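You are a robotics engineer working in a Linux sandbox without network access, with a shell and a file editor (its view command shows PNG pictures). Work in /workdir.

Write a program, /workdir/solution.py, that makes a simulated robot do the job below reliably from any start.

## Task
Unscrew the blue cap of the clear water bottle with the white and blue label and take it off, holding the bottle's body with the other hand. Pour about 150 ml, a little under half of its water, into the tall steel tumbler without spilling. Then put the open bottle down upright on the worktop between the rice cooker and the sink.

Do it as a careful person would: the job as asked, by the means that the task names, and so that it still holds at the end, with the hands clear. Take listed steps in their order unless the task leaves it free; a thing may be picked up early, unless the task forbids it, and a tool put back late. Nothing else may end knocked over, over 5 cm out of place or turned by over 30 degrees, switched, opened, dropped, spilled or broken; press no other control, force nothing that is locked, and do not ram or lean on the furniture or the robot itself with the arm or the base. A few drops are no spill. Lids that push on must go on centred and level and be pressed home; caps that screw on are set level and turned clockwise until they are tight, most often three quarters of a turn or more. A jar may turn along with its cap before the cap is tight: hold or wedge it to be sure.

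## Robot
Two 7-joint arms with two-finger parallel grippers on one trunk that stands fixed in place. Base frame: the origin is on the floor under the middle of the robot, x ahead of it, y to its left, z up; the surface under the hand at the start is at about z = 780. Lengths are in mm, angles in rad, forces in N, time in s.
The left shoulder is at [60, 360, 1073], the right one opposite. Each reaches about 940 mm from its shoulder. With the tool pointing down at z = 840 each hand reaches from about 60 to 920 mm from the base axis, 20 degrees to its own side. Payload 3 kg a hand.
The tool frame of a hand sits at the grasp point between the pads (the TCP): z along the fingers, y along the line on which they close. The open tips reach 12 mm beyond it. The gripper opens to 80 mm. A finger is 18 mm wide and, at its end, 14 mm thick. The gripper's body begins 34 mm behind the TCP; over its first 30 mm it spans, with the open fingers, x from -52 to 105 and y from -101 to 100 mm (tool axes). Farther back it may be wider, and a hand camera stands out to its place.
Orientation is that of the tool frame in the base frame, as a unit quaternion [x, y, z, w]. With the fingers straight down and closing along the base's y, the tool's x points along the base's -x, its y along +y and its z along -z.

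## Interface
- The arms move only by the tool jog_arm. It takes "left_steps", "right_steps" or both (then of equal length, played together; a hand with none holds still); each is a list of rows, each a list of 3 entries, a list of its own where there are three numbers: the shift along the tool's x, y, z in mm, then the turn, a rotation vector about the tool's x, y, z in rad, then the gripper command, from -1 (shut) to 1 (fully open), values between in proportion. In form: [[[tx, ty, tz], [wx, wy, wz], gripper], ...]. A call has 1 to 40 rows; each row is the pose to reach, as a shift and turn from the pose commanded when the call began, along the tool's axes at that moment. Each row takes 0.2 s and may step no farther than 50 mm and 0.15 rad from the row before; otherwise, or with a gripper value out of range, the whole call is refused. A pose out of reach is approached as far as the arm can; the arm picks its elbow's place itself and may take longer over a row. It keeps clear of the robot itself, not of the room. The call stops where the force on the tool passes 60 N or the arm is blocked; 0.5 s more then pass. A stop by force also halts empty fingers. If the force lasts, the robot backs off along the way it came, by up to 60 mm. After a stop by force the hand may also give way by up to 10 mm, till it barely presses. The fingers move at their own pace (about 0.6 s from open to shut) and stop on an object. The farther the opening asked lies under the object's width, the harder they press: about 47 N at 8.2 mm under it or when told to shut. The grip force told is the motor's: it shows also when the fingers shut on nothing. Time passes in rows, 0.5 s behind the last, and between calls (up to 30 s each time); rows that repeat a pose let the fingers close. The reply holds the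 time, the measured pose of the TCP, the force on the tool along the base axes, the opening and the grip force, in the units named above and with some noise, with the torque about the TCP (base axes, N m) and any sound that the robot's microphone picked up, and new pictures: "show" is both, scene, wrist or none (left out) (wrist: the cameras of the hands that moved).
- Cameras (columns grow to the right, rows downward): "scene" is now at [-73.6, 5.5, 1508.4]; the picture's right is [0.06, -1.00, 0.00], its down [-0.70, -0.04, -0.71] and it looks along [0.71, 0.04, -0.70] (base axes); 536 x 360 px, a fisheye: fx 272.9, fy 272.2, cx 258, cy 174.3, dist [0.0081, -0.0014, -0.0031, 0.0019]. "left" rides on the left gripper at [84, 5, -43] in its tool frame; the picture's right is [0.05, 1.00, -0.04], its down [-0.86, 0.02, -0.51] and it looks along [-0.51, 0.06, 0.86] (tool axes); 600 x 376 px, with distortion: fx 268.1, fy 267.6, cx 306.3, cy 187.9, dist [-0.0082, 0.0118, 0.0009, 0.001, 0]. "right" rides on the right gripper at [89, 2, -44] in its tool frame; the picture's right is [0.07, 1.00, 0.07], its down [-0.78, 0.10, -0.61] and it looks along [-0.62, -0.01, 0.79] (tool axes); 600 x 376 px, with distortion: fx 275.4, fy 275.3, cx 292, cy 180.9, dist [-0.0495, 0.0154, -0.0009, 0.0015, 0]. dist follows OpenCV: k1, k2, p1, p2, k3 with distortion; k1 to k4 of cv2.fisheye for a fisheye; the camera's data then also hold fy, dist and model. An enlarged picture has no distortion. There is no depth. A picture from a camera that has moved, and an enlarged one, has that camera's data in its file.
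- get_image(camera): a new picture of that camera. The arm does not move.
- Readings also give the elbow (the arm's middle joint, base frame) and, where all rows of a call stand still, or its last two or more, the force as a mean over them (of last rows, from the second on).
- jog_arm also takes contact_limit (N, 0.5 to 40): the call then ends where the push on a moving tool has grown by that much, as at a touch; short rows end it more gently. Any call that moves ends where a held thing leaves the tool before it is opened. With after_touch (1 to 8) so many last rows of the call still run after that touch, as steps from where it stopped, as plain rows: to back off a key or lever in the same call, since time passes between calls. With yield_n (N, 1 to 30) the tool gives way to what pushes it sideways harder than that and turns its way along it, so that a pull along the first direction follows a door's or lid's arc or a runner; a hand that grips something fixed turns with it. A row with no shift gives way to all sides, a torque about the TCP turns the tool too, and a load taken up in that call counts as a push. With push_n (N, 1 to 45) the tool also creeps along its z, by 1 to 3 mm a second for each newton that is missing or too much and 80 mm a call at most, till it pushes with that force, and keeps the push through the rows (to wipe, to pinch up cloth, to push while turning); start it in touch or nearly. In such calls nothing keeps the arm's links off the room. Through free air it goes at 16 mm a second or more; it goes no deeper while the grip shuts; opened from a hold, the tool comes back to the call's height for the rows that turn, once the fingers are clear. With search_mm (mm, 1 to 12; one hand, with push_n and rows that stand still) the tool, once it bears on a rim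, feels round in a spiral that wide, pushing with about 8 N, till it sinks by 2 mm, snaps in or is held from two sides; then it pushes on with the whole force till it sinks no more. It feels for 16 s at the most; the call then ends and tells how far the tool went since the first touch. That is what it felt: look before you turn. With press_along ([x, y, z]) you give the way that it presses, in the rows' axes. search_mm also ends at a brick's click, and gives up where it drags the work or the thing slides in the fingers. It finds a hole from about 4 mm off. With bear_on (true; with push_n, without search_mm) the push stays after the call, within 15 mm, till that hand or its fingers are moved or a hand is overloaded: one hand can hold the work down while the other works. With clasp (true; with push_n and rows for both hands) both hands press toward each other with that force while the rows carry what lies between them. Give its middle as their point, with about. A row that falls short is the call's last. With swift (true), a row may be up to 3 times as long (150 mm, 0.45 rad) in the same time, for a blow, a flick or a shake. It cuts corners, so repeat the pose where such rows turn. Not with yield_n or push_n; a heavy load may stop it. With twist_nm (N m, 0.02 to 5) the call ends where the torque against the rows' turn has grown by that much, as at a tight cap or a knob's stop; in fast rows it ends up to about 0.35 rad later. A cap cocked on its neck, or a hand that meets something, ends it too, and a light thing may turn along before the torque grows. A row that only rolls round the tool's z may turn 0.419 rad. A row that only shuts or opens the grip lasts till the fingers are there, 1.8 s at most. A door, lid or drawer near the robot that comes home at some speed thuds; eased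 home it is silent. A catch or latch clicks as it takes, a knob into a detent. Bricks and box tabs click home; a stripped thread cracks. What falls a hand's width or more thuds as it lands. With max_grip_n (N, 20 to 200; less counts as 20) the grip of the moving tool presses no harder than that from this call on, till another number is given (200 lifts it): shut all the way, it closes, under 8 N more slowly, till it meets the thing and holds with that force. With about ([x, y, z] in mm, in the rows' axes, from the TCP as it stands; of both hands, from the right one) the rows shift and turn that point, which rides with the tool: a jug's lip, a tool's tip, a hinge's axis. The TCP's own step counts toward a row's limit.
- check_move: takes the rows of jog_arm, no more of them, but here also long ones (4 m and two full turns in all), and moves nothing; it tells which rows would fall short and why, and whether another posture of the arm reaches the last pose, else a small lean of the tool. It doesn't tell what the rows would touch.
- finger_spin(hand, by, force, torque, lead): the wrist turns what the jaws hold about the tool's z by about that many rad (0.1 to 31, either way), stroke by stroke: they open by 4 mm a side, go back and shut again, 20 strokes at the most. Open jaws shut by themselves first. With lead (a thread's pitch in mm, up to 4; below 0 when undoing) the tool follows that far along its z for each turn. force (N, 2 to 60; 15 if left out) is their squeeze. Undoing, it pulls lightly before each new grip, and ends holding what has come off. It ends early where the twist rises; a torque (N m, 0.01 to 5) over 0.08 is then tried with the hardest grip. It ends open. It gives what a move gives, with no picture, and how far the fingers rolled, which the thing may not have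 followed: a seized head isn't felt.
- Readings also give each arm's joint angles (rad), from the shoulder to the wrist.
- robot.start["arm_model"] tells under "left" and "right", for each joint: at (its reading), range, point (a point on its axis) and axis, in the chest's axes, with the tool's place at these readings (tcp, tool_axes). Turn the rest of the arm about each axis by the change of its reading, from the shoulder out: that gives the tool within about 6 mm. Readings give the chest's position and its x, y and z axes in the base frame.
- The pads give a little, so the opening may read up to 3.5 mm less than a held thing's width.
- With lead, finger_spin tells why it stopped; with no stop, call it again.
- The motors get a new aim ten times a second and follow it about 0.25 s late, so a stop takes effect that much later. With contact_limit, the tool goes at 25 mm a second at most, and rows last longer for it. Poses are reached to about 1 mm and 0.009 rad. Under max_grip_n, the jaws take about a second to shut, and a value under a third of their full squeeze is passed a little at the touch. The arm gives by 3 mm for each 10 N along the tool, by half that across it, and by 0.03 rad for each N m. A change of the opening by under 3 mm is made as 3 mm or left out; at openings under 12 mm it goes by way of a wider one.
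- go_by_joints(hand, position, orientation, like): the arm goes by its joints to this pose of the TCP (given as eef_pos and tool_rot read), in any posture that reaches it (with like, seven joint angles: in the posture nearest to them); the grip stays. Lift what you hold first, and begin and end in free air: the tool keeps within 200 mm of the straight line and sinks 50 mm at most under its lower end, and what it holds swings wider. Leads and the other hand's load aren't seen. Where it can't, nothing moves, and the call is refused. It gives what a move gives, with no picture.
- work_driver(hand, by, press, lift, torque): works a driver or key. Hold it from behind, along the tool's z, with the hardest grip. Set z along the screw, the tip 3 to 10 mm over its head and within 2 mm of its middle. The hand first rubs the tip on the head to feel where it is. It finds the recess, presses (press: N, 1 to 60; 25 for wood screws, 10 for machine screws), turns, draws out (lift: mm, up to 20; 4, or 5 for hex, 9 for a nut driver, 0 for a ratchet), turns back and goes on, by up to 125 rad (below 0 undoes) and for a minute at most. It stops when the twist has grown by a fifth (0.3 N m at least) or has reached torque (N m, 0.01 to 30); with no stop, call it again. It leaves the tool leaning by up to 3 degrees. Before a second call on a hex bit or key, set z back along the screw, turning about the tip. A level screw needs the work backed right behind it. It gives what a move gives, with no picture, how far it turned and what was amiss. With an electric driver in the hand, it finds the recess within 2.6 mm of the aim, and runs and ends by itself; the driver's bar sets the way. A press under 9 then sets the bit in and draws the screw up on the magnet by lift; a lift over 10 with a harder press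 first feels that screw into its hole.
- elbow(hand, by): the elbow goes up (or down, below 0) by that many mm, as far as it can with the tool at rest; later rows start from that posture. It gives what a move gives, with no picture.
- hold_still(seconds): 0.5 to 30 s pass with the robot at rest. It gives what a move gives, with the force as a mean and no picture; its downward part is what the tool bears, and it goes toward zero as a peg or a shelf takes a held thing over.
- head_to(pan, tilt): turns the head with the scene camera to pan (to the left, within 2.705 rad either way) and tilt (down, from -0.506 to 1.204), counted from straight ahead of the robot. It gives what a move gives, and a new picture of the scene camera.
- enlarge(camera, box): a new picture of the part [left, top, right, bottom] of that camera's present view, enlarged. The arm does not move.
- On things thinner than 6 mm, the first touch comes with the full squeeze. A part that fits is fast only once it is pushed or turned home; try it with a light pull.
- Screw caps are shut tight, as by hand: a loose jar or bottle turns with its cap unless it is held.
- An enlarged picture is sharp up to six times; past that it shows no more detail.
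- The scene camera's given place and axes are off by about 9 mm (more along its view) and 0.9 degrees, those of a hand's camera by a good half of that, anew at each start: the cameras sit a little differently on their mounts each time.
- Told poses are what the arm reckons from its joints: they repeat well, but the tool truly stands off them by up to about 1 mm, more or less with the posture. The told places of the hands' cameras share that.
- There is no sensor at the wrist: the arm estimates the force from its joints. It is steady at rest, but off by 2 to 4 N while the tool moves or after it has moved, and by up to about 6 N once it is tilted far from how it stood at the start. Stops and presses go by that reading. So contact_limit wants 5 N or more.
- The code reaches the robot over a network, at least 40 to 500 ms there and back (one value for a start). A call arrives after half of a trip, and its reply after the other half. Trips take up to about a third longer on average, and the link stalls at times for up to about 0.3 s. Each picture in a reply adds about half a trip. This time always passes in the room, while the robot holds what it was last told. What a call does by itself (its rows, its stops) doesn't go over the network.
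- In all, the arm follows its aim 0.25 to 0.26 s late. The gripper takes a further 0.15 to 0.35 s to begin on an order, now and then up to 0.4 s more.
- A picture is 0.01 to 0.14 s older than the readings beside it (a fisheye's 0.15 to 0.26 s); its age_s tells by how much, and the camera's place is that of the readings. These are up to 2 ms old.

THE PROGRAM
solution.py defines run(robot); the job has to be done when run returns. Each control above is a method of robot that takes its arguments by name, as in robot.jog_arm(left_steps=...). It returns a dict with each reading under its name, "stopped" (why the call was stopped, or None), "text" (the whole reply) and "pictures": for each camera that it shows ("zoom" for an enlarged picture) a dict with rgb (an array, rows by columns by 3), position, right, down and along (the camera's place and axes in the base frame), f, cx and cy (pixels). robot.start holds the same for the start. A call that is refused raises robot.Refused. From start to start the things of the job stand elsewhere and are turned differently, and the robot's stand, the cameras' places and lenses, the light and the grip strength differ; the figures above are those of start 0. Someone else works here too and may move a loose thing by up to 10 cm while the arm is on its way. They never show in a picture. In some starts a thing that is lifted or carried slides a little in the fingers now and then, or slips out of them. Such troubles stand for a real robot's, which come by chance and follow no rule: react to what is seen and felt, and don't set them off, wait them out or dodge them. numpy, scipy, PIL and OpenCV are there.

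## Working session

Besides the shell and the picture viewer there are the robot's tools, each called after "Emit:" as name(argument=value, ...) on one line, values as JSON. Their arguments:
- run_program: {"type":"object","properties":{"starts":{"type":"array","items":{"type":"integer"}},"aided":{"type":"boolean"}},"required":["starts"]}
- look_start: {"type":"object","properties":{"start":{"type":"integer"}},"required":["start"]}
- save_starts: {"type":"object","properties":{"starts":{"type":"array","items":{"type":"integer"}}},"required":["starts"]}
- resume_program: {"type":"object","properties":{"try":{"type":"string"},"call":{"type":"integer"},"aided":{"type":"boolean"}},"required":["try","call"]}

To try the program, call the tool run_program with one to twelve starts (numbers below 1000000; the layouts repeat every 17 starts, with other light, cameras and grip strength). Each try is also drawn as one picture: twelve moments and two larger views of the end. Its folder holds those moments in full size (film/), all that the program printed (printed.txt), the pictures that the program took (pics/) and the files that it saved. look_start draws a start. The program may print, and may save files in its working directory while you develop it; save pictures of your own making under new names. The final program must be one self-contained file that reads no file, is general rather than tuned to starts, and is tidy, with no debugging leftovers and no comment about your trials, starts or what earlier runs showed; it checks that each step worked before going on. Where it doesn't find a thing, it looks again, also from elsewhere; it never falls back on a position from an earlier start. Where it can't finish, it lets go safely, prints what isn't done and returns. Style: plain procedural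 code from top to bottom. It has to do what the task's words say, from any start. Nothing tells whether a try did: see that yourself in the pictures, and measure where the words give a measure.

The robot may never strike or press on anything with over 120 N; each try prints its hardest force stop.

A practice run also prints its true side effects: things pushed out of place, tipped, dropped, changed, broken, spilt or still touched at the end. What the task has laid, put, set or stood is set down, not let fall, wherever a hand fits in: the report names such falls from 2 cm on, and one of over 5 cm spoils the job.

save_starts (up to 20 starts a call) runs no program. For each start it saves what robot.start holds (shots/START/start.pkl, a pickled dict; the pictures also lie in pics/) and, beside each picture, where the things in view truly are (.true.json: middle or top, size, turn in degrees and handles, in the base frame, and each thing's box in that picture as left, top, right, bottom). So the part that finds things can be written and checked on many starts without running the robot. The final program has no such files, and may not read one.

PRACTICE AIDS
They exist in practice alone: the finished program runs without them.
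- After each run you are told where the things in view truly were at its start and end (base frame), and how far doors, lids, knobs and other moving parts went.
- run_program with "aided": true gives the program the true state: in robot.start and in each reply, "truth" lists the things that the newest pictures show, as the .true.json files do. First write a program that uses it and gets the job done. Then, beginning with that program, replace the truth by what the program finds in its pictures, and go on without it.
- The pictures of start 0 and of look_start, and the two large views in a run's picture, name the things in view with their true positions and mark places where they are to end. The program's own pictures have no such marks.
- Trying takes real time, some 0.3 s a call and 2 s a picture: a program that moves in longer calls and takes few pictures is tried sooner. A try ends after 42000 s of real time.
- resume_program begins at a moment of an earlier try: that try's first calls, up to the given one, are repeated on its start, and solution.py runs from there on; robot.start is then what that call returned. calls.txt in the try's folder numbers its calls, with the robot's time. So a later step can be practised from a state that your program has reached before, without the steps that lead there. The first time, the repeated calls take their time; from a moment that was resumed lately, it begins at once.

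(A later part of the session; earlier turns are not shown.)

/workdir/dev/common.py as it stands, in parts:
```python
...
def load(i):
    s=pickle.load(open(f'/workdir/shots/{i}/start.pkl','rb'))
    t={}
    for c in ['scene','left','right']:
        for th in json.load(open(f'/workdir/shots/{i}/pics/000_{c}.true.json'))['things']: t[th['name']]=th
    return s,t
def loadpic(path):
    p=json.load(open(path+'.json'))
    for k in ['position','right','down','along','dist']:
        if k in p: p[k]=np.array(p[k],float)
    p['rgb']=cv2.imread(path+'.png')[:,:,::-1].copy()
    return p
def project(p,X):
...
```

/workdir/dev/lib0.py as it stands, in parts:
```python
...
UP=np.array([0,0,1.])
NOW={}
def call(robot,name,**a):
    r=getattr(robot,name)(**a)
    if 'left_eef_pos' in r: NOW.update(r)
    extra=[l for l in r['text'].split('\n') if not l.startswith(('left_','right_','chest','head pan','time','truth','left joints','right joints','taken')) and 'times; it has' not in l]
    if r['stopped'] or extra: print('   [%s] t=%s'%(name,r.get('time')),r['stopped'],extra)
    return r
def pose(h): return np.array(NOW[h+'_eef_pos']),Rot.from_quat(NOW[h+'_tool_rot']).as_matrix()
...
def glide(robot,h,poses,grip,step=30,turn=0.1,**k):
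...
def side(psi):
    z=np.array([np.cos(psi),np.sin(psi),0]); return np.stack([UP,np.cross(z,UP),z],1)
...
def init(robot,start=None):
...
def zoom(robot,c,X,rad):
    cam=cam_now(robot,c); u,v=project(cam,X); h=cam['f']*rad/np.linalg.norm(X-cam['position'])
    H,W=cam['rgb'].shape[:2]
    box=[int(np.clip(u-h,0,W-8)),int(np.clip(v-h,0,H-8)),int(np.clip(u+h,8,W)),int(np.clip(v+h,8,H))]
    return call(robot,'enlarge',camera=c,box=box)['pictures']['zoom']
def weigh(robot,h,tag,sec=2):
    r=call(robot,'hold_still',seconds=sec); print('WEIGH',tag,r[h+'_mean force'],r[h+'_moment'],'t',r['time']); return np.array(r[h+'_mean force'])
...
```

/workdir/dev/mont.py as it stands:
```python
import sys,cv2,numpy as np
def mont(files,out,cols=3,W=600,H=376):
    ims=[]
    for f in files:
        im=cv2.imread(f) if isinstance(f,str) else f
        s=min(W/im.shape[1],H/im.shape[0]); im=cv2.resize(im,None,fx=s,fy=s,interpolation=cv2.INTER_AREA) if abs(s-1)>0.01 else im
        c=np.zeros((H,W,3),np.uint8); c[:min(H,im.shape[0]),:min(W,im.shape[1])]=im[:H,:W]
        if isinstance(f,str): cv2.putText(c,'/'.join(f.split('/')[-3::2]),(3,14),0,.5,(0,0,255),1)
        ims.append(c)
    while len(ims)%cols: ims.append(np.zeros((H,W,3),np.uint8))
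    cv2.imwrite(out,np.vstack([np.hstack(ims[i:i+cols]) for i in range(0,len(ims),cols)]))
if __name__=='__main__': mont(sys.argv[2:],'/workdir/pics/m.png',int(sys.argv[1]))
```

```bash
cd /workdir; cut -c1-200 runs/006_start0/printed.txt | head -85; ls runs/006_start0/pics | grep png | tr '\n' ' '
```

```text
/workdir/runs/006_start0
right at [ 739.9 -110.4 1050.3] err [ 0.  -0.1  0.9] 0.000 q [-0.143, 0.71, 0.737, 1.26, -0.463, 1.337, -3.437] F [-1.3, 0.3, -2.0] w 31.7 45.5
right at [ 739.9 -110.  1049.5] err [0.  0.3 0.1] 0.009 q [0.211, 0.595, 0.195, 1.281, -0.106, 1.269, -0.176] F [0.1, 0.3, -0.7] w 31.7 45.6
right at [ 584.9 -314.8  825.6] err [-2.1  0.2  0.6] 0.004 q [0.038, 0.372, 0.044, 2.3, -0.037, 0.469, 0.115] F [-1.7, -0.7, 0.0] w 31.7 45.8
   [jog_arm] t=92.6 stopped in row 10 (right hand): the force on the tool changed by as much as was asked; the commanded pose now lies on the row's line, as far along as the tool got ["stopped in row 
right at [ 587.  -315.2  795.7] err [ 0.  -0.2  8.7] 0.004 q [0.044, 0.45, 0.038, 2.279, -0.042, 0.414, 0.119] F [-0.1, 0.2, -1.2] w 31.7 45.2
right at [ 587.  -315.2  795.6] err [ 0.   0.  -0.1] 0.000 q [0.044, 0.45, 0.038, 2.279, -0.042, 0.414, 0.119] F [-0.1, 0.3, -1.2] w 55.7 0.0
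right at [ 586.2 -314.8  895.7] err [-0.8  0.4  0. ] 0.000 q [0.033, 0.213, 0.052, 2.299, -0.019, 0.632, 0.103] F [0.1, -0.3, -1.4] w 55.7 0.0
{'name': 'water bottle cap', 'centre': [586.0, -315.0, 788.0], 'size': [33.0, 33.0, 16.0], 'yaw': -10.0, 'tilt': 0, 'foot_top_z': [780.0, 796.0]}
right at [ 751.7 -162.8 1127.2] err [ 0.51  1.32 -0.25] 0.004 q [0.033, 0.389, 0.197, 1.494, 0.365, 1.052, -0.965] F [0.7, -0.3, -1.0] w 79.7 0.0
left at [786.7  78.5 912.1] err [0.28 0.47 0.1 ] 0.002 q [0.913, 0.908, -0.485, 1.583, -1.89, 0.92, -0.482] F [1.1, -1.6, -1.7] w 60.6 26.7
WEIGH upright [1.32, -1.55, -1.89] [-0.2, 0.42, 0.43] t 106.3
left at [790.1  73.6 971.9] err [-0.17  0.16 -0.95] 0.007 q [0.824, 0.754, -0.398, 1.532, -1.445, 0.803, -1.974] F [0.6, -0.2, -1.1] w 60.6 27.0
left at [788.7  75.3 977.8] err [ 0.24 -0.29  0.36] 0.010 q [0.813, 0.749, -0.377, 1.518, -1.384, 0.848, -2.131] F [1.1, -0.2, -2.2] w 60.6 26.9
TILT 66 66.21 111.1
WEIGH 66 [0.72, -0.43, -2.09] [-0.15, 0.42, 0.4] t 112.2
WEIGH 66 [0.74, -0.43, -2.09] [-0.15, 0.4, 0.41] t 113.5
WEIGH 66 [0.72, -0.44, -2.09] [-0.17, 0.42, 0.4] t 115.7
WEIGH 66 [0.73, -0.45, -2.09] [-0.16, 0.42, 0.42] t 117.4
WEIGH 66 [0.74, -0.46, -2.09] [-0.15, 0.41, 0.39] t 119.2
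WEIGH 66 [0.73, -0.47, -2.09] [-0.16, 0.42, 0.41] t 120.8
{'name': 'water bottle', 'centre': [805.0, 60.0, 987.0], 'size': [62.0, 62.0, 208.0], 'yaw': -147.0, 'tilt': 66, 'foot_top_z': [909.0, 1065.0]}
left at [787.5  76.8 980.8] err [-0.24  0.35  0.05] 0.010 q [0.812, 0.738, -0.374, 1.525, -1.379, 0.852, -2.201] F [0.1, 0.0, -1.0] w 60.6 27.1
TILT 70 69.60 121.7
WEIGH 70 [-0.06, 0.14, -1.09] [-0.3, 0.34, 0.22] t 122.9
WEIGH 70 [-0.06, 0.13, -1.1] [-0.29, 0.35, 0.24] t 124.1
WEIGH 70 [-0.06, 0.13, -1.09] [-0.3, 0.35, 0.23] t 126.3
WEIGH 70 [-0.08, 0.13, -1.07] [-0.3, 0.36, 0.22] t 128.0
WEIGH 70 [-0.08, 0.14, -1.1] [-0.29, 0.35, 0.24] t 129.7
WEIGH 70 [-0.06, 0.15, -1.08] [-0.31, 0.36, 0.23] t 131.4
{'name': 'water bottle', 'centre': [804.0, 60.0, 988.0], 'size': [62.0, 62.0, 208.0], 'yaw': -147.0, 'tilt': 69, 'foot_top_z': [915.0, 1062.0]}
left at [787.3  76.4 983.7] err [-0.15 -0.4   0.37] 0.006 q [0.805, 0.74, -0.36, 1.508, -1.342, 0.88, -2.293] F [0.2, 0.1, -1.8] w 60.6 27.1
TILT 73 73.28 132.4
WEIGH 73 [0.2, 0.21, -1.93] [-0.23, 0.36, 0.28] t 133.6
WEIGH 73 [0.2, 0.19, -1.93] [-0.23, 0.34, 0.28] t 134.8
WEIGH 73 [0.19, 0.19, -1.95] [-0.23, 0.36, 0.27] t 137.0
WEIGH 73 [0.2, 0.2, -1.94] [-0.23, 0.36, 0.28] t 138.7
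WEIGH 73 [0.16, 0.22, -1.92] [-0.23, 0.35, 0.28] t 140.4
WEIGH 73 [0.15, 0.2, -1.95] [-0.23, 0.35, 0.28] t 142.1
{'name': 'water bottle', 'centre': [804.0, 59.0, 990.0], 'size': [62.0, 62.0, 208.0], 'yaw': -146.0, 'tilt': 73, 'foot_top_z': [922.0, 1058.0]}
left at [787.3  77.3 987.1] err [0.13 0.17 0.26] 0.002 q [0.801, 0.74, -0.354, 1.499, -1.326, 0.897, -2.354] F [-0.2, 0.1, -2.7] w 60.6 27.1
TILT 76 75.93 142.9
WEIGH 76 [-0.2, -0.04, -2.69] [-0.14, 0.28, 0.19] t 144.1
WEIGH 76 [-0.18, -0.03, -2.69] [-0.14, 0.27, 0.21] t 145.3
WEIGH 76 [-0.21, -0.03, -2.7] [-0.14, 0.26, 0.19] t 147.5
WEIGH 76 [-0.21, -0.02, -2.72] [-0.15, 0.28, 0.19] t 149.2
WEIGH 76 [-0.22, -0.03, -2.72] [-0.15, 0.27, 0.2] t 150.9
WEIGH 76 [-0.21, -0.03, -2.71] [-0.14, 0.27, 0.2] t 152.5
{'name': 'water bottle', 'centre': [805.0, 60.0, 992.0], 'size': [62.0, 62.0, 208.0], 'yaw': -145.0, 'tilt': 76, 'foot_top_z': [929.0, 1056.0]}
left at [786.5  77.2 989.9] err [-0.32 -0.34 -0.47] 0.005 q [0.799, 0.735, -0.347, 1.496, -1.312, 0.913, -2.407] F [0.9, 0.3, -3.3] w 60.6 27.1
TILT 78 78.29 153.4
WEIGH 78 [0.89, 0.24, -3.28] [-0.1, 0.18, 0.21] t 154.6
WEIGH 78 [0.89, 0.26, -3.27] [-0.1, 0.2, 0.21] t 155.8
WEIGH 78 [0.91, 0.24, -3.27] [-0.1, 0.19, 0.21] t 158.0
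WEIGH 78 [0.89, 0.24, -3.25] [-0.09, 0.19, 0.21] t 159.7
WEIGH 78 [0.88, 0.26, -3.23] [-0.11, 0.2, 0.2] t 161.4
WEIGH 78 [0.87, 0.26, -3.23] [-0.1, 0.21, 0.21] t 163.1
{'name': 'water bottle', 'centre': [804.0, 60.0, 994.0], 'size': [62.0, 62.0, 208.0], 'yaw': -144.0, 'tilt': 78, 'foot_top_z': [934.0, 1054.0]}
left at [786.2  78.  993.9] err [-0.38  0.16 -0.02] 0.010 q [0.796, 0.733, -0.342, 1.487, -1.295, 0.93, -2.447] F [1.5, -0.5, -2.7] w 60.6 26.8
TILT 80 79.65 164.0
WEIGH 80 [1.1, -0.36, -2.69] [-0.33, 0.14, 0.34] t 165.2
WEIGH 80 [1.1, -0.36, -2.67] [-0.33, 0.12, 0.34] t 166.4
WEIGH 80 [1.11, -0.37, -2.61] [-0.32, 0.1, 0.35] t 168.6
WEIGH 80 [1.12, -0.37, -2.6] [-0.33, 0.12, 0.33] t 170.3
WEIGH 80 [1.1, -0.37, -2.56] [-0.32, 0.13, 0.35] t 172.0
WEIGH 80 [1.12, -0.36, -2.56] [-0.31, 0.12, 0.35] t 173.8
{'name': 'water bottle', 'centre': [804.0, 61.0, 998.0], 'size': [62.0, 62.0, 208.0], 'yaw': -143.0, 'tilt': 79, 'foot_top_z': [940.0, 1055.0]}
left at [786.9  77.3 996.8] err [ 0.47 -0.71 -0.67] 0.008 q [0.796, 0.733, -0.337, 1.48, -1.29, 0.942, -2.503] F [0.5, -0.4, -1.2] w 60.6 26.1
TILT 82 82.42 174.6
WEIGH 82 [0.29, -0.1, -0.96] [-0.33, 0.38, 0.41] t 175.8
WEIGH 82 [0.3, -0.09, -0.89] [-0.31, 0.37, 0.39] t 177.0
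WEIGH 82 [0.29, -0.1, -0.79] [-0.32, 0.37, 0.39] t 179.3
WEIGH 82 [0.28, -0.11, -0.77] [-0.32, 0.38, 0.4] t 181.0
WEIGH 82 [0.26, -0.11, -0.75] [-0.33, 0.37, 0.41] t 182.6
WEIGH 82 [0.28, -0.11, -0.72] [-0.32, 0.36, 0.41] t 184.3
{'name': 'water bottle', 'centre': [804.0, 60.0, 1000.0], 'size': [62.0, 62.0, 208.0], 'yaw': -143.0, 'tilt': 82, 'foot_top_z': [947.0, 1053.0]}
left at [ 785.6   79.3 1001. ] err [-0.79  1.24 -0.03] 0.006 q [0.792, 0.724, -0.333, 1.482, -1.281, 0.949, -2.538] F [1.1, -0.2, -1.1] w 60.6 26.4
TILT 84 83.69 185.2
WEIGH 84 [0.69, 0.14, -1.41] [-0.36, 0.16, 0.32] t 186.3
WEIGH 84 [0.69, 0.14, -1.37] [-0.36, 0.16, 0.33] t 187.5
WEIGH 84 [0.71, 0.13, -1.3] [-0.37, 0.17, 0.31] t 189.8
WEIGH 84 [0.72, 0.14, -1.27] [-0.37, 0.17, 0.33] t 191.4
WEIGH 84 [0.71, 0.13, -1.25] [-0.38, 0.18, 0.34] t 193.1
WEIGH 84 [0.71, 0.11, -1.24] [-0.38, 0.16, 0.32] t 194.8
{'name': 'water bottle', 'centre': [803.0, 62.0, 1003.0], 'size': [62.0, 62.0, 208.0], 'yaw': -143.0, 'tilt': 83, 'foot_top_z': [953.0, 1054.0]}
042_right.png 046_right.png 049_right.png 050_right.png 052_left.png 052_scene.png 054_left.png 054_scene.png 055_right.png 059_zoom.png 060_left.png 070_zoom.png 071_left.png 080_zoom.png 081_left.png 091_zoom.png 092_left.png 101_zoom.png 102_left.png 111_zoom.png 112_left.png 121_zoom.png 122_left.png 131_zoom.png 132_left.png 141_zoom.png 142_left.png 148_left.png 148_scene.png 150_zoom.png 151_zoom.png 
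```

```bash
cd /workdir/runs/006_start0/pics; python3 /workdir/dev/mont.py 3 042_right.png 046_right.png 052_left.png 054_left.png 055_right.png 054_scene.png 091_zoom.png 092_left.png 101_zoom.png 121_zoom.png 122_left.png 141_zoom.png 142_left.png 148_left.png 151_zoom.png
```

```text
(no output)
```

View /workdir/pics/m.png

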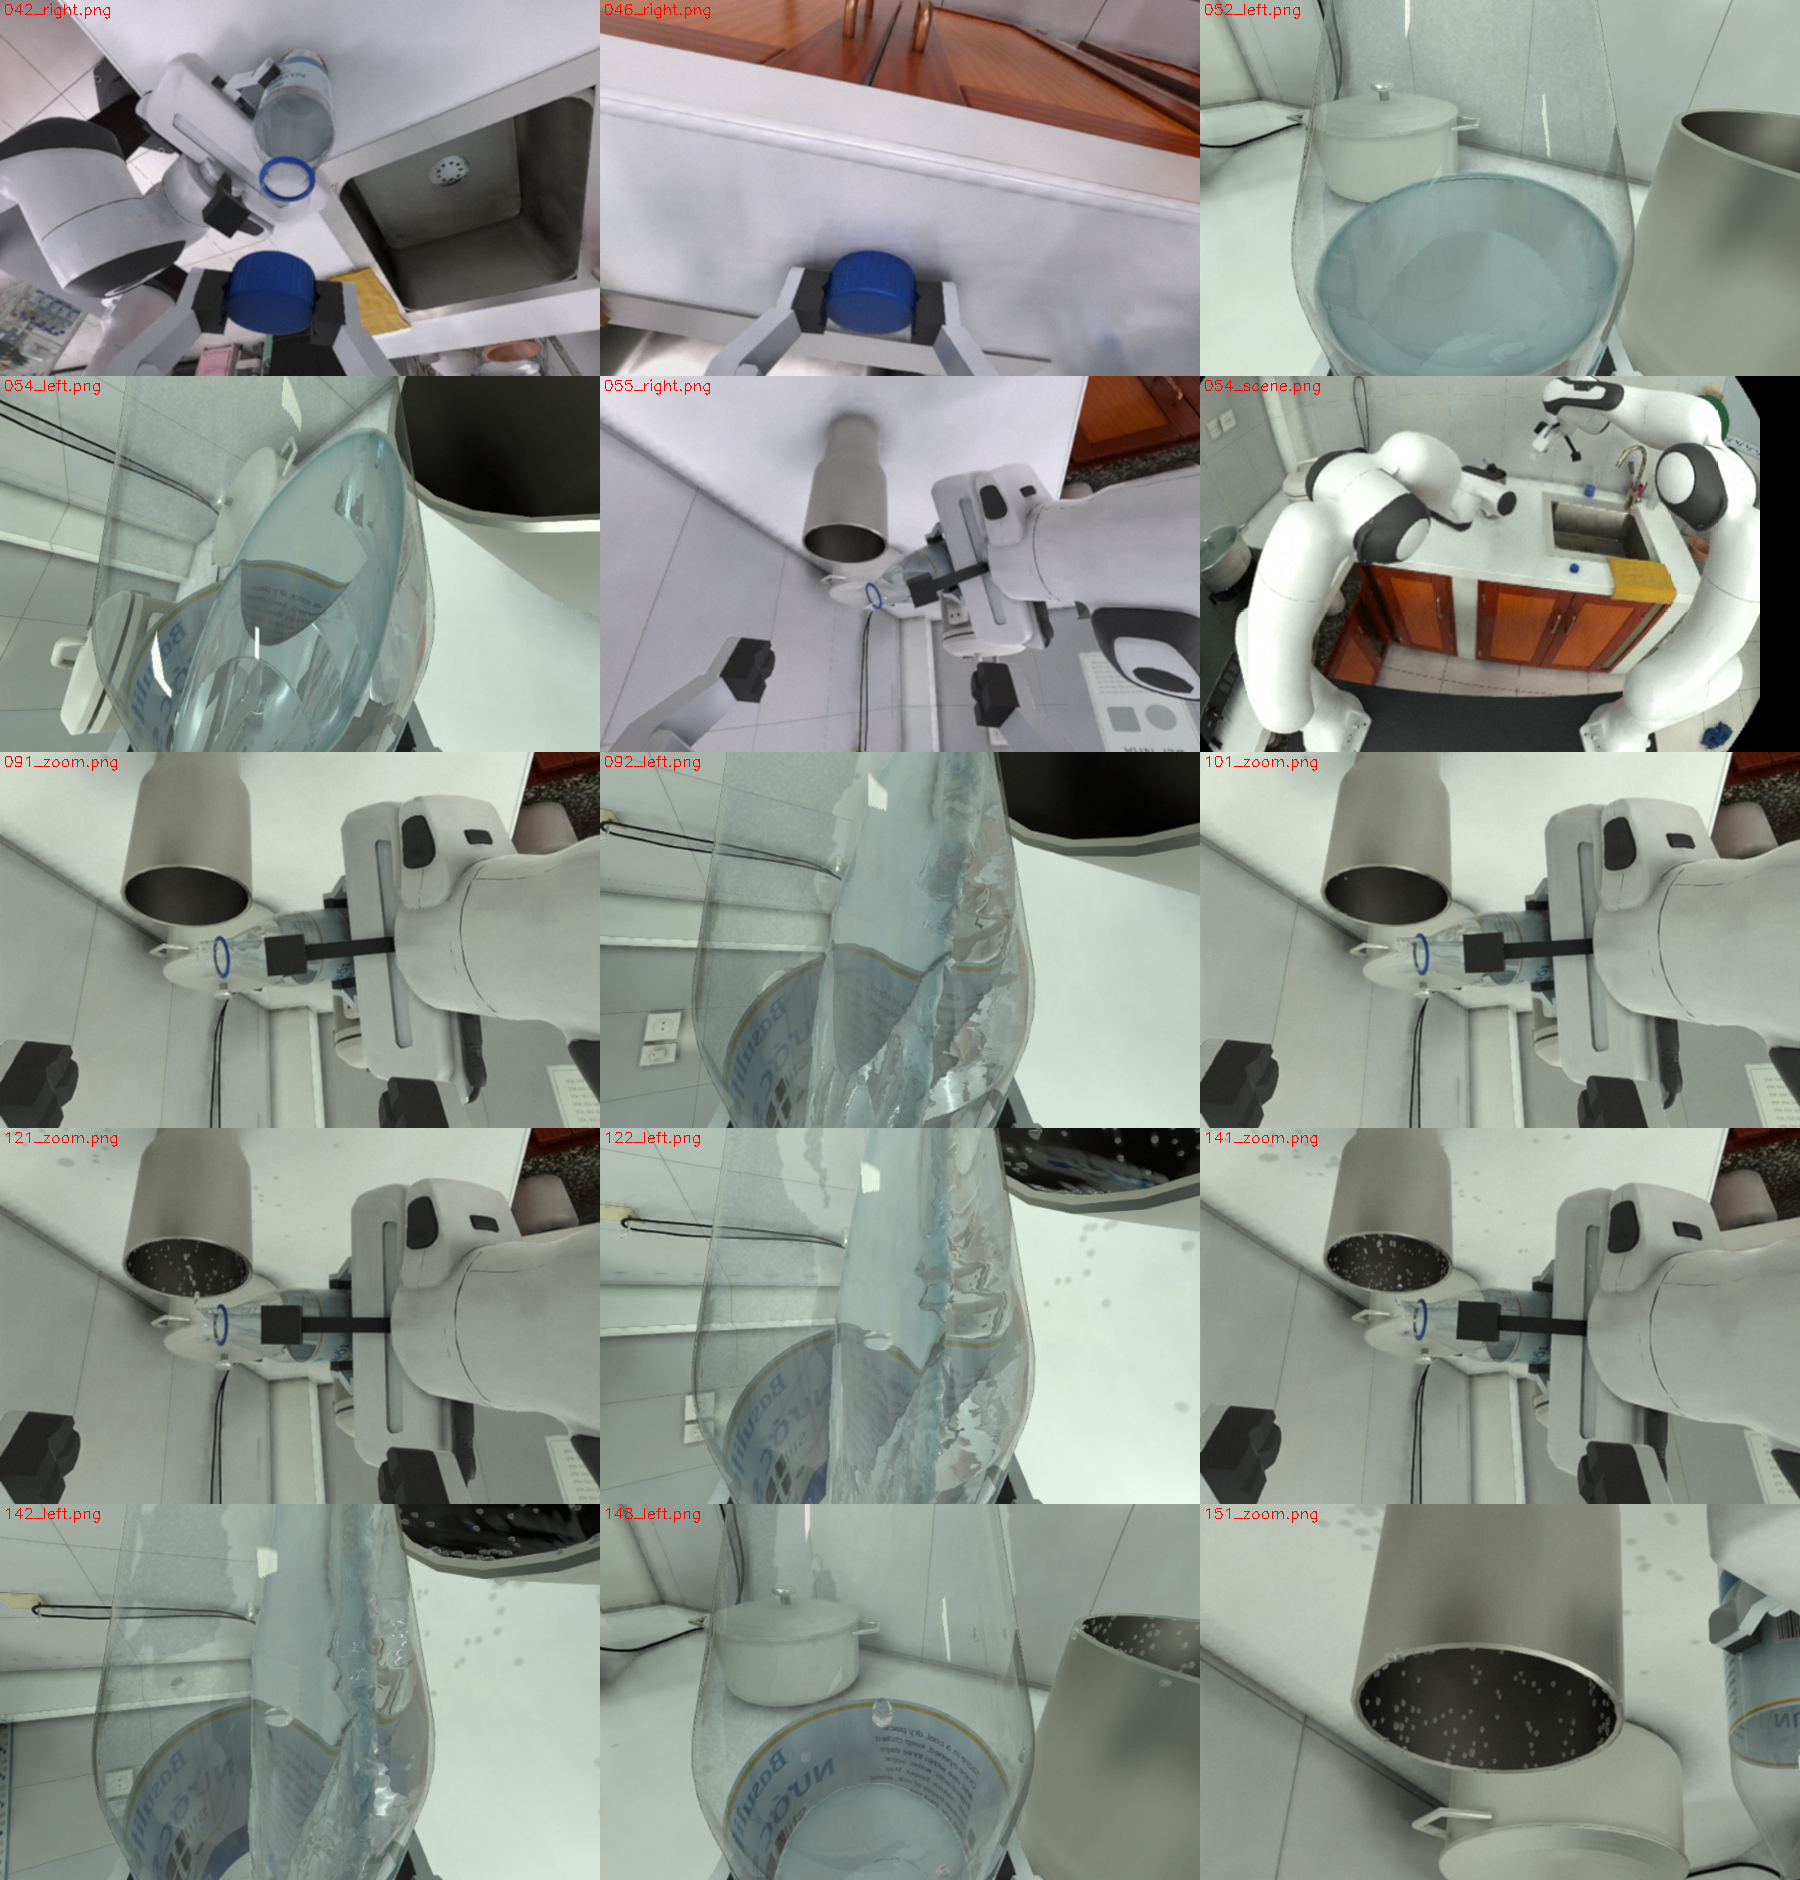

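```bash
cd /workdir/runs/006_start0/pics; python3 - <<'E'
import cv2,numpy as np
ims=[cv2.resize(cv2.imread(f),None,fx=1.5,fy=1.5,interpolation=cv2.INTER_CUBIC) for f in ['111_zoom.png','131_zoom.png','150_zoom.png','148_left.png']]
cv2.imwrite('/workdir/pics/m.png',np.vstack([np.hstack([i[:564] for i in ims[:2]]),np.hstack([i[:564] for i in ims[2:]])]))
E
grep -i -E "sound|hear|pour|splash|spill" ../printed.txt | head
```

```text
(no output)
```

View /workdir/pics/m.png

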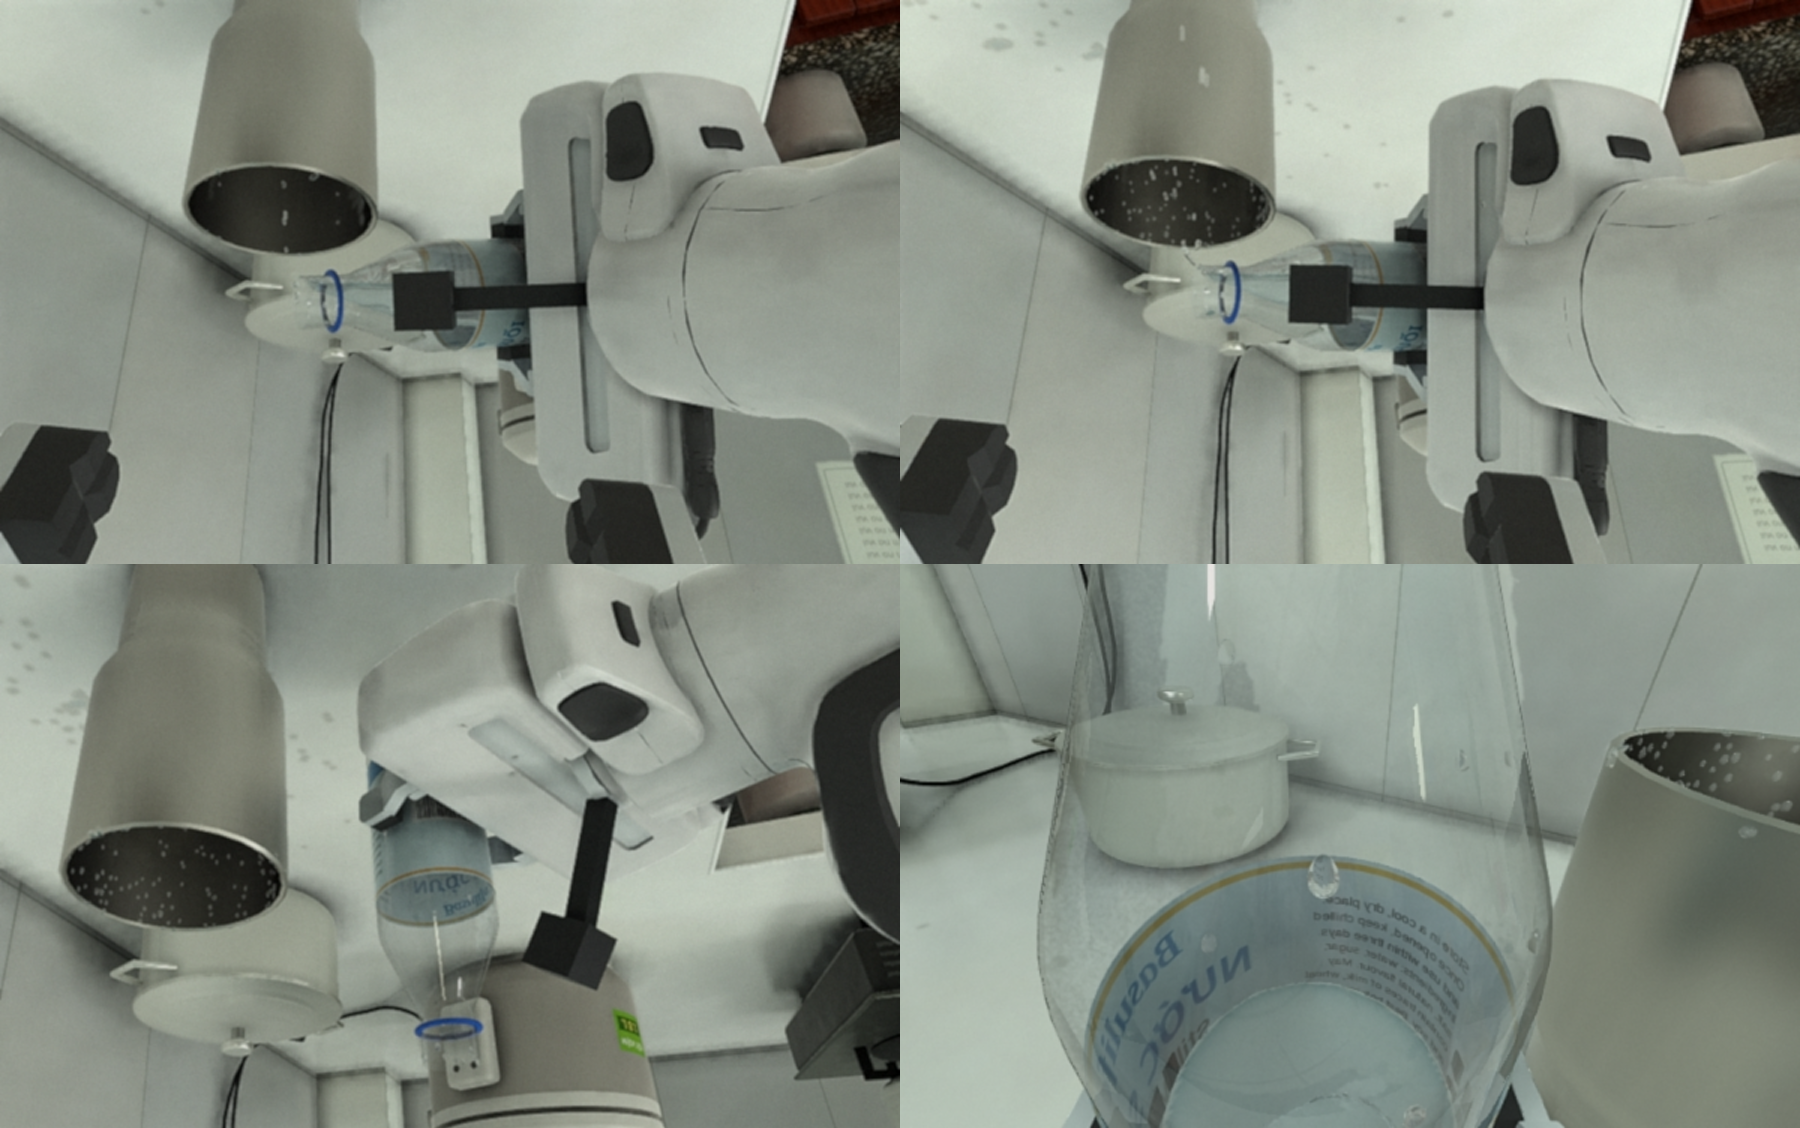

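```bash
cd /workdir; grep -n "" runs/006_start0/calls.txt | sed -n 1,50p | tail -24; cat > dev/prof.py <<'E'
import sys; sys.path.insert(0,'/workdir/dev')
from common import *
def slab(p,base,axis,zs,xs):
    v=base+axis*zs.mean()-p['position']; s=np.cross(v,axis); s/=np.linalg.norm(s)
    P=base+zs[:,None,None]*axis+xs[None,:,None]*s
    uv=project(p,P).astype(np.float32)
    im=cv2.remap(p['rgb'],uv[...,0],uv[...,1],cv2.INTER_CUBIC)[:,:,::-1].copy()
    for i,z in enumerate(zs):
        if abs(z/10-round(z/10))<1e-3: cv2.line(im,(0,i),(25,i),(0,0,255)); cv2.putText(im,'%d'%round(z),(0,i),0,.35,(0,0,255)); im[i,::8]=(0,0,255)
    for j,x in enumerate(xs):
        if abs(x/10-round(x/10))<1e-3: im[::8,j]=(0,0,255)
    return im
if __name__=='__main__':
    zs=np.arange(225,-10,-0.2); xs=np.arange(-60,60,0.2)
    a=slab(loadpic('runs/006_start0/pics/150_zoom'),np.array([789,79,832.]),np.array([0,0,1.]),zs,xs)
    b=slab(loadpic('runs/006_start0/pics/150_zoom'),np.array([877,-27,780.]),np.array([0,0,1.]),zs,xs)
    ims=[a,b]
    import os
    if os.path.exists('runs/003_start0/pics/001_zoom.png') and os.path.exists('runs/003_start0/pics/001_zoom.json'):
        ims.append(slab(loadpic('runs/003_start0/pics/001_zoom'),np.array([740,-110,780.]),np.array([0,0,1.]),zs,xs))
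    cv2.imwrite('pics/m.png',np.hstack(ims))
E
python3 dev/prof.py; ls runs/003_start0/*
```

```text
27:27 51.2 s enlarge
28:28 52.8 s jog_arm
29:29 77.2 s finger_spin
30:30 78.4 s hold_still
31:31 79.9 s jog_arm
32:32 85.8 s jog_arm
33:33 89.9 s jog_arm
34:34 92.6 s jog_arm
35:35 94.0 s jog_arm
36:36 95.5 s jog_arm
37:37 100.0 s jog_arm
38:38 103.4 s jog_arm
39:39 106.3 s hold_still
40:40 109.5 s jog_arm
41:41 109.9 s get_image
42:42 111.1 s jog_arm
43:43 112.2 s hold_still
44:44 113.5 s hold_still
45:45 113.7 s enlarge
46:46 113.9 s get_image
47:47 115.7 s hold_still
48:48 117.4 s hold_still
49:49 119.2 s hold_still
50:50 120.8 s hold_still
runs/003_start0/calls.txt
runs/003_start0/film.png
runs/003_start0/printed.txt
runs/003_start0/solution.py

runs/003_start0/pics:
001_zoom.png
003_zoom.png
004_zoom.png
```

View /workdir/pics/m.png

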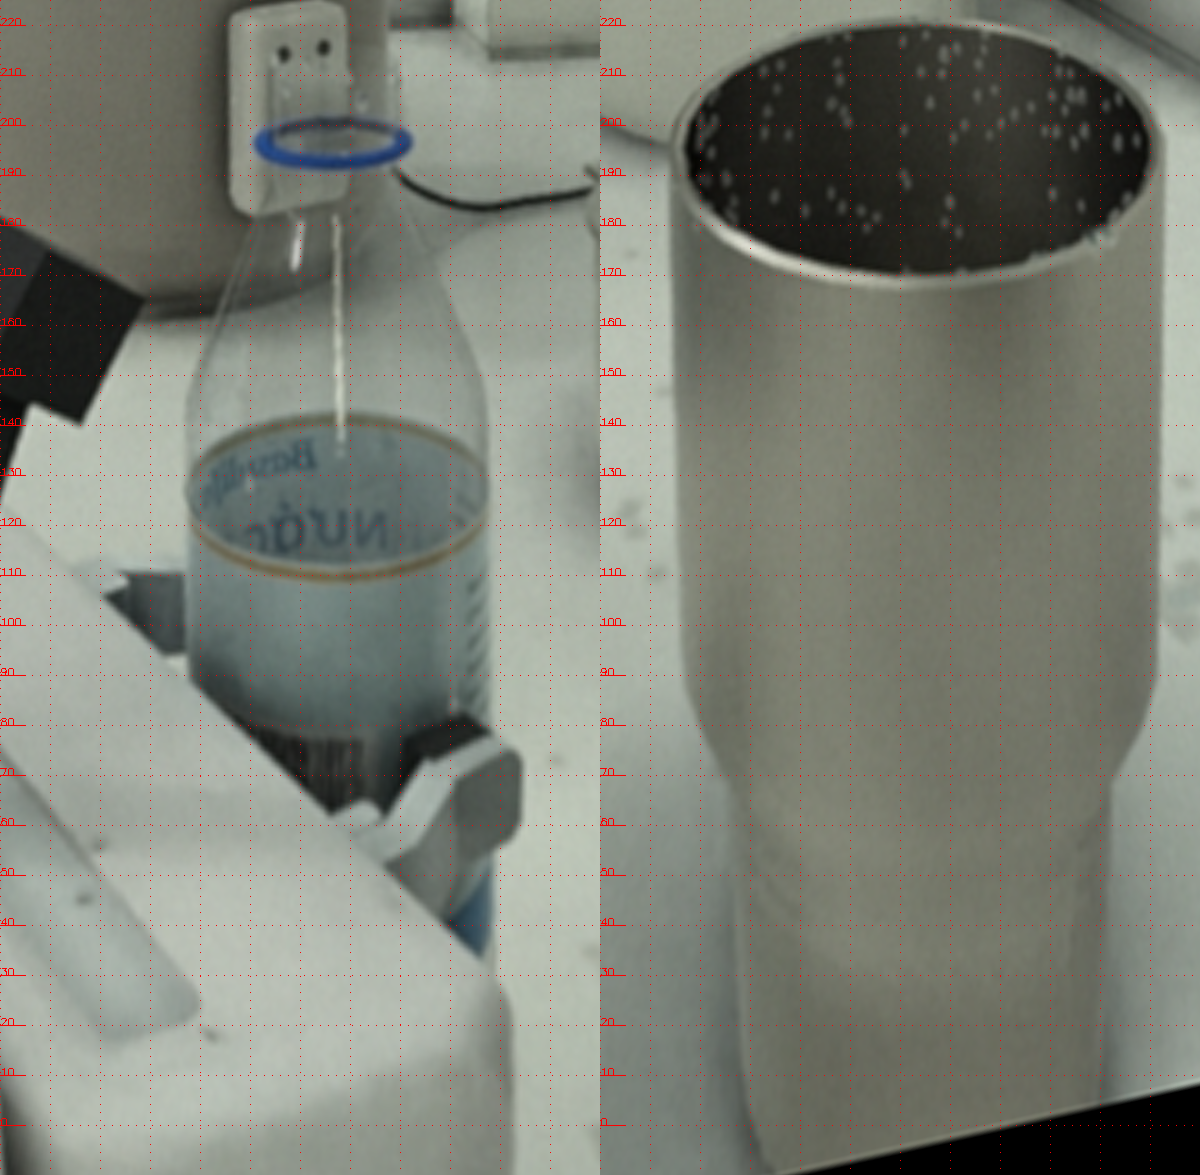

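```bash
cd /workdir; cat > dev/exp3.py <<'E'
import pickle, os
PROF=np.array([(0,31),(138,31),(148,29.5),(157,25.5),(167,21.3),(176,17.2),(183,13.5),(189,13.5),(190,16.5),(194,16.5),(195,13.5),(208,13.5)])
def lip_height(deg,back,gap):
    th=np.radians(deg); s=np.arange(0,208,1.); r=np.interp(208-s,*PROF.T)-13.5
    x=-back-s*np.sin(th)+r*np.cos(th); z=-s*np.cos(th)-r*np.sin(th)
    dx=np.maximum(-49-x,0); ok=dx<gap
    return (np.sqrt(gap**2-dx[ok]**2)-z[ok]).max() if ok.any() else 0
def pour_pose(u,rim,psi,phi,deg,L=128):
    d=np.array([np.cos(phi),np.sin(phi),0]); ax=np.cross([0,0,1],d)
    T=Rot.from_rotvec(ax*np.radians(deg)).as_matrix(); R=T@side(psi)
    back=np.interp(deg,[0,30,60,70,90],[125,70,20,16,16])
    h=np.interp(deg,[0,30,60],[70,70,50]) if deg<=60 else lip_height(deg,back,np.interp(deg,[60,75],[15,5]))
    lip=np.array([u[0],u[1],rim+h])-d*back
    mouth=lip-T@d*13.5
    return mouth-R[:,0]*L-2*R[:,2],R
def run(robot):
    init(robot,pickle.load(open('/workdir/shots/0/start.pkl','rb')))
    call(robot,'hold_still',seconds=0.5)
    tz=780; u=np.array([877,-27,970.])
    psi=np.radians(20); phi=np.radians(-50)
    P=lambda d:pour_pose(u,970,psi,phi,d)
    print([round(lip_height(d,16,5),1) for d in (70,75,80,85)])
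    glide(robot,'left',[P(d) for d in (64,68,71,73,75)],-1)
    glide(robot,'left',[P(d) for d in np.arange(75.4,86.5,0.4)],-1)
    p,R=pose('left'); print('TILT %.2f'%np.degrees(np.arccos(R[2,0])),NOW['time'])
    for k in range(3):
        zoom(robot,'right',u,60)
        weigh(robot,'left',0,0.5)
    for k in range(3): weigh(robot,'left',0,0.5)
    glide(robot,'left',[P(d) for d in (85,83,80,77,74,71,68,64,60)],-1)
    glide(robot,'left',[P(d) for d in range(55,-1,-5)],-1,show='wrist')
    p,R=pose('left'); zoom(robot,'right',p+R[:,0]*20,150); zoom(robot,'right',u,70); zoom(robot,'right',u-UP*190,250)
E
cat dev/lib0.py dev/exp3.py > solution.py
```

```text
(no output)
```

Emit:
resume_program(try="runs/006_start0", call=40, aided=true)

```text
start 0: the program ran to its end; ended at 133 s after 17 calls; force stops 0; side effects: water is still touched; picture: runs/007_start0/film.png
truly, at the start (base frame, mm): water bottle middle [740.0, -110.0, 884.0], turned -170.0 degrees; steel tumbler middle [877.0, -27.0, 875.0], turned 21.0 degrees; back worktop top [777.0, 165.0, 780.0], turned -97.0 degrees; water bottle cap middle [740.0, -110.0, 984.0], turned -170.0 degrees
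truly, at the end (base frame, mm): water bottle middle [788.0, 80.0, 937.0], turned -158.0 degrees; steel tumbler middle [877.0, -27.0, 875.0], turned 21.0 degrees; water bottle cap middle [586.0, -315.0, 788.0], turned -10.0 degrees; soup pot lid middle [1089.0, 355.0, 905.0], turned -72.0 degrees; soup pot middle [1089.0, 355.0, 833.0], turned -72.0 degrees
truly, parts that move: sink cupboard left door turns from 0 (shut) to 100 (open) degrees: 0 at the start, 0 to 0 on the way, 0 at the end
[np.float64(25.5), np.float64(20.8), np.float64(16.7), np.float64(13.0)]
left at [783.   81.8 972.3] err [-0.44  0.23  0.9 ] 0.006 q [0.806, 0.747, -0.361, 1.524, -1.346, 0.888, -2.3] F [0.4, 0.1, -2.1] w 60.6 27.1
left at [782.6  81.5 987.1] err [ 0.02 -1.11 -0.76] 0.005 q [0.792, 0.738, -0.332, 1.489, -1.279, 0.958, -2.56] F [0.8, 0.3, -1.9] w 60.6 26.4
TILT 86.37 118.8
WEIGH 0 [0.77, 0.37, -1.81] [-0.24, 0.31, 0.29] t 120.3
WEIGH 0 [0.78, 0.37, -1.67] [-0.24, 0.31, 0.3] t 121.8
WEIGH 0 [0.76, 0.39, -1.58] [-0.24, 0.32, 0.28] t 123.2
WEIGH 0 [0.76, 0.37, -1.54] [-0.25, 0.31, 0.28] t 124.4
WEIGH 0 [0.77, 0.37, -1.48] [-0.25, 0.32, 0.29] t 125.6
WEIGH 0 [0.79, 0.38, -1.44] [-0.26, 0.33, 0.28] t 126.8
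left at [787.   77.5 968.1] err [ 0.11  0.04 -0.18] 0.007 q [0.824, 0.749, -0.398, 1.552, -1.463, 0.808, -1.957] F [0.5, 0.9, -0.3] w 60.6 26.4
left at [786.   78.8 912.4] err [-0.09  0.39  0.4 ] 0.004 q [0.906, 0.902, -0.475, 1.583, -1.885, 0.923, -0.49] F [0.3, 0.6, 0.1] w 60.6 26.4
```

```bash
cd /workdir; d=$(ls -d runs/* | tail -1); python3 dev/mont.py 3 $(ls $d/pics/*.png | grep -v 000_ | tail -7) runs/006_start0/pics/150_zoom.png runs/006_start0/pics/148_left.png
```

```text
(no output)
```

View /workdir/pics/m.png

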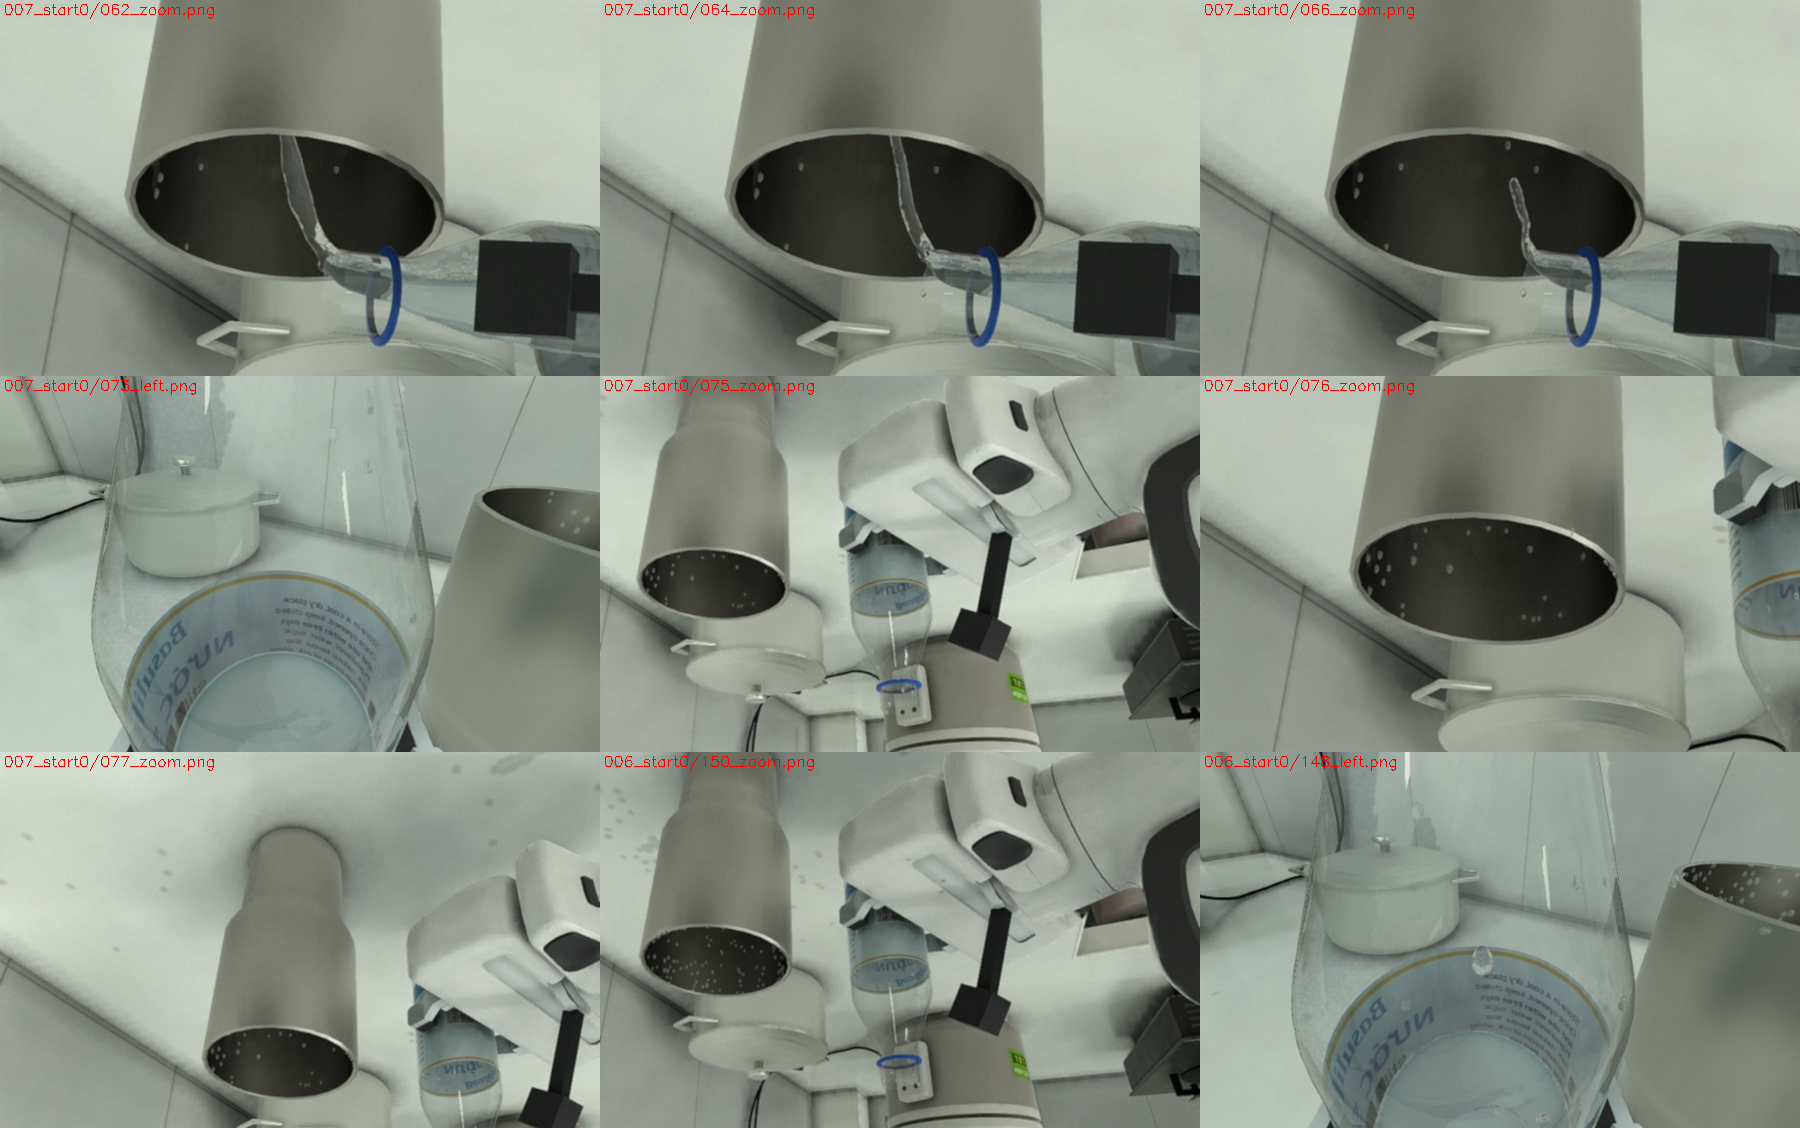

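```bash
cd /workdir; mkdir -p keep; for r in 006_start0 007_start0; do mkdir -p keep/$r; cp runs/$r/pics/* keep/$r/; done; cat > dev/lev0.py <<'E'
import sys; sys.path.insert(0,'/workdir/dev')
from common import *
from scipy.optimize import minimize
from scipy.ndimage import map_coordinates, gaussian_filter
def frame(p):
    f=p['along'].copy(); f[2]=0; f/=np.linalg.norm(f); return f,np.cross([0,0,1],f)
def circ(p,a,b,h,r,ang):
    f,l=frame(p); c=p['position']+a*f+b*l-np.array([0,0,h])
    return project(p,c+r*(np.cos(ang)[:,None]*f+np.sin(ang)[:,None]*l))
def samp(im,uv): return np.stack([map_coordinates(im[...,k],[uv[:,1],uv[:,0]],order=1,mode='nearest') for k in range(im.shape[2])],1)
out=[]
for name in ['006_start0/148_left','007_start0/073_left','006_start0/052_left']:
    p=loadpic('keep/'+name); im=gaussian_filter(p['rgb'].astype(float),(1,1,0)); vis=cv2.resize(p['rgb'][:,:,::-1],None,fx=3,fy=3,interpolation=cv2.INTER_CUBIC)
    def draw(uv,c):
        for u,v in uv: cv2.circle(vis,(int(u*3+1.5),int(v*3+1.5)),2,c,-1)
    if '052' not in name:
        ang=np.radians(np.arange(-100,101,3.)); o=(im[...,0]-im[...,2])[...,None]
        best=min(((-samp(o,circ(p,a,b,h,31,ang)).mean(),a,b,h) for a in np.arange(40,52,1.) for b in np.arange(-2,12,1.) for h in np.arange(40,58,1.)))
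        r=minimize(lambda x:-samp(o,circ(p,*x,31,ang)).mean(),best[1:],method='Nelder-Mead'); a,b,h=r.x; print(name,'orange',r.x,r.fun); draw(circ(p,*r.x,31,ang),(0,0,255))
        ang=np.radians(np.arange(-85,86,3.)); hs=np.arange(75,100,.25)
    else: ang=np.radians(np.arange(-120,121,3.)); hs=np.arange(30,50,.25)
    sc=lambda h,r:np.linalg.norm((samp(im,circ(p,a,b,h,r-.5,ang))-samp(im,circ(p,a,b,h,r+.5,ang))).mean(0))
    s,h,r=max((sc(h,r),h,r) for h in hs for r in np.arange(26,32,.2)); print('   water',s,h,r); draw(circ(p,a,b,h,r,ang),(0,255,0))
    out.append(vis[450:,250:1350])
cv2.imwrite('pics/m.png',np.vstack(out[::2]))
E
python3 dev/lev0.py
```

```text
006_start0/148_left orange [46.36164627  6.35863781 50.86205599] -26.130741257548944
   water 15.349405151799646 87.5 30.399999999999984
007_start0/073_left orange [45.69504302  6.21346184 50.97913483] -29.40130417853105
   water 29.643040103483337 86.75 29.999999999999986
   water 40.02794802864127 39.0 29.799999999999986
```

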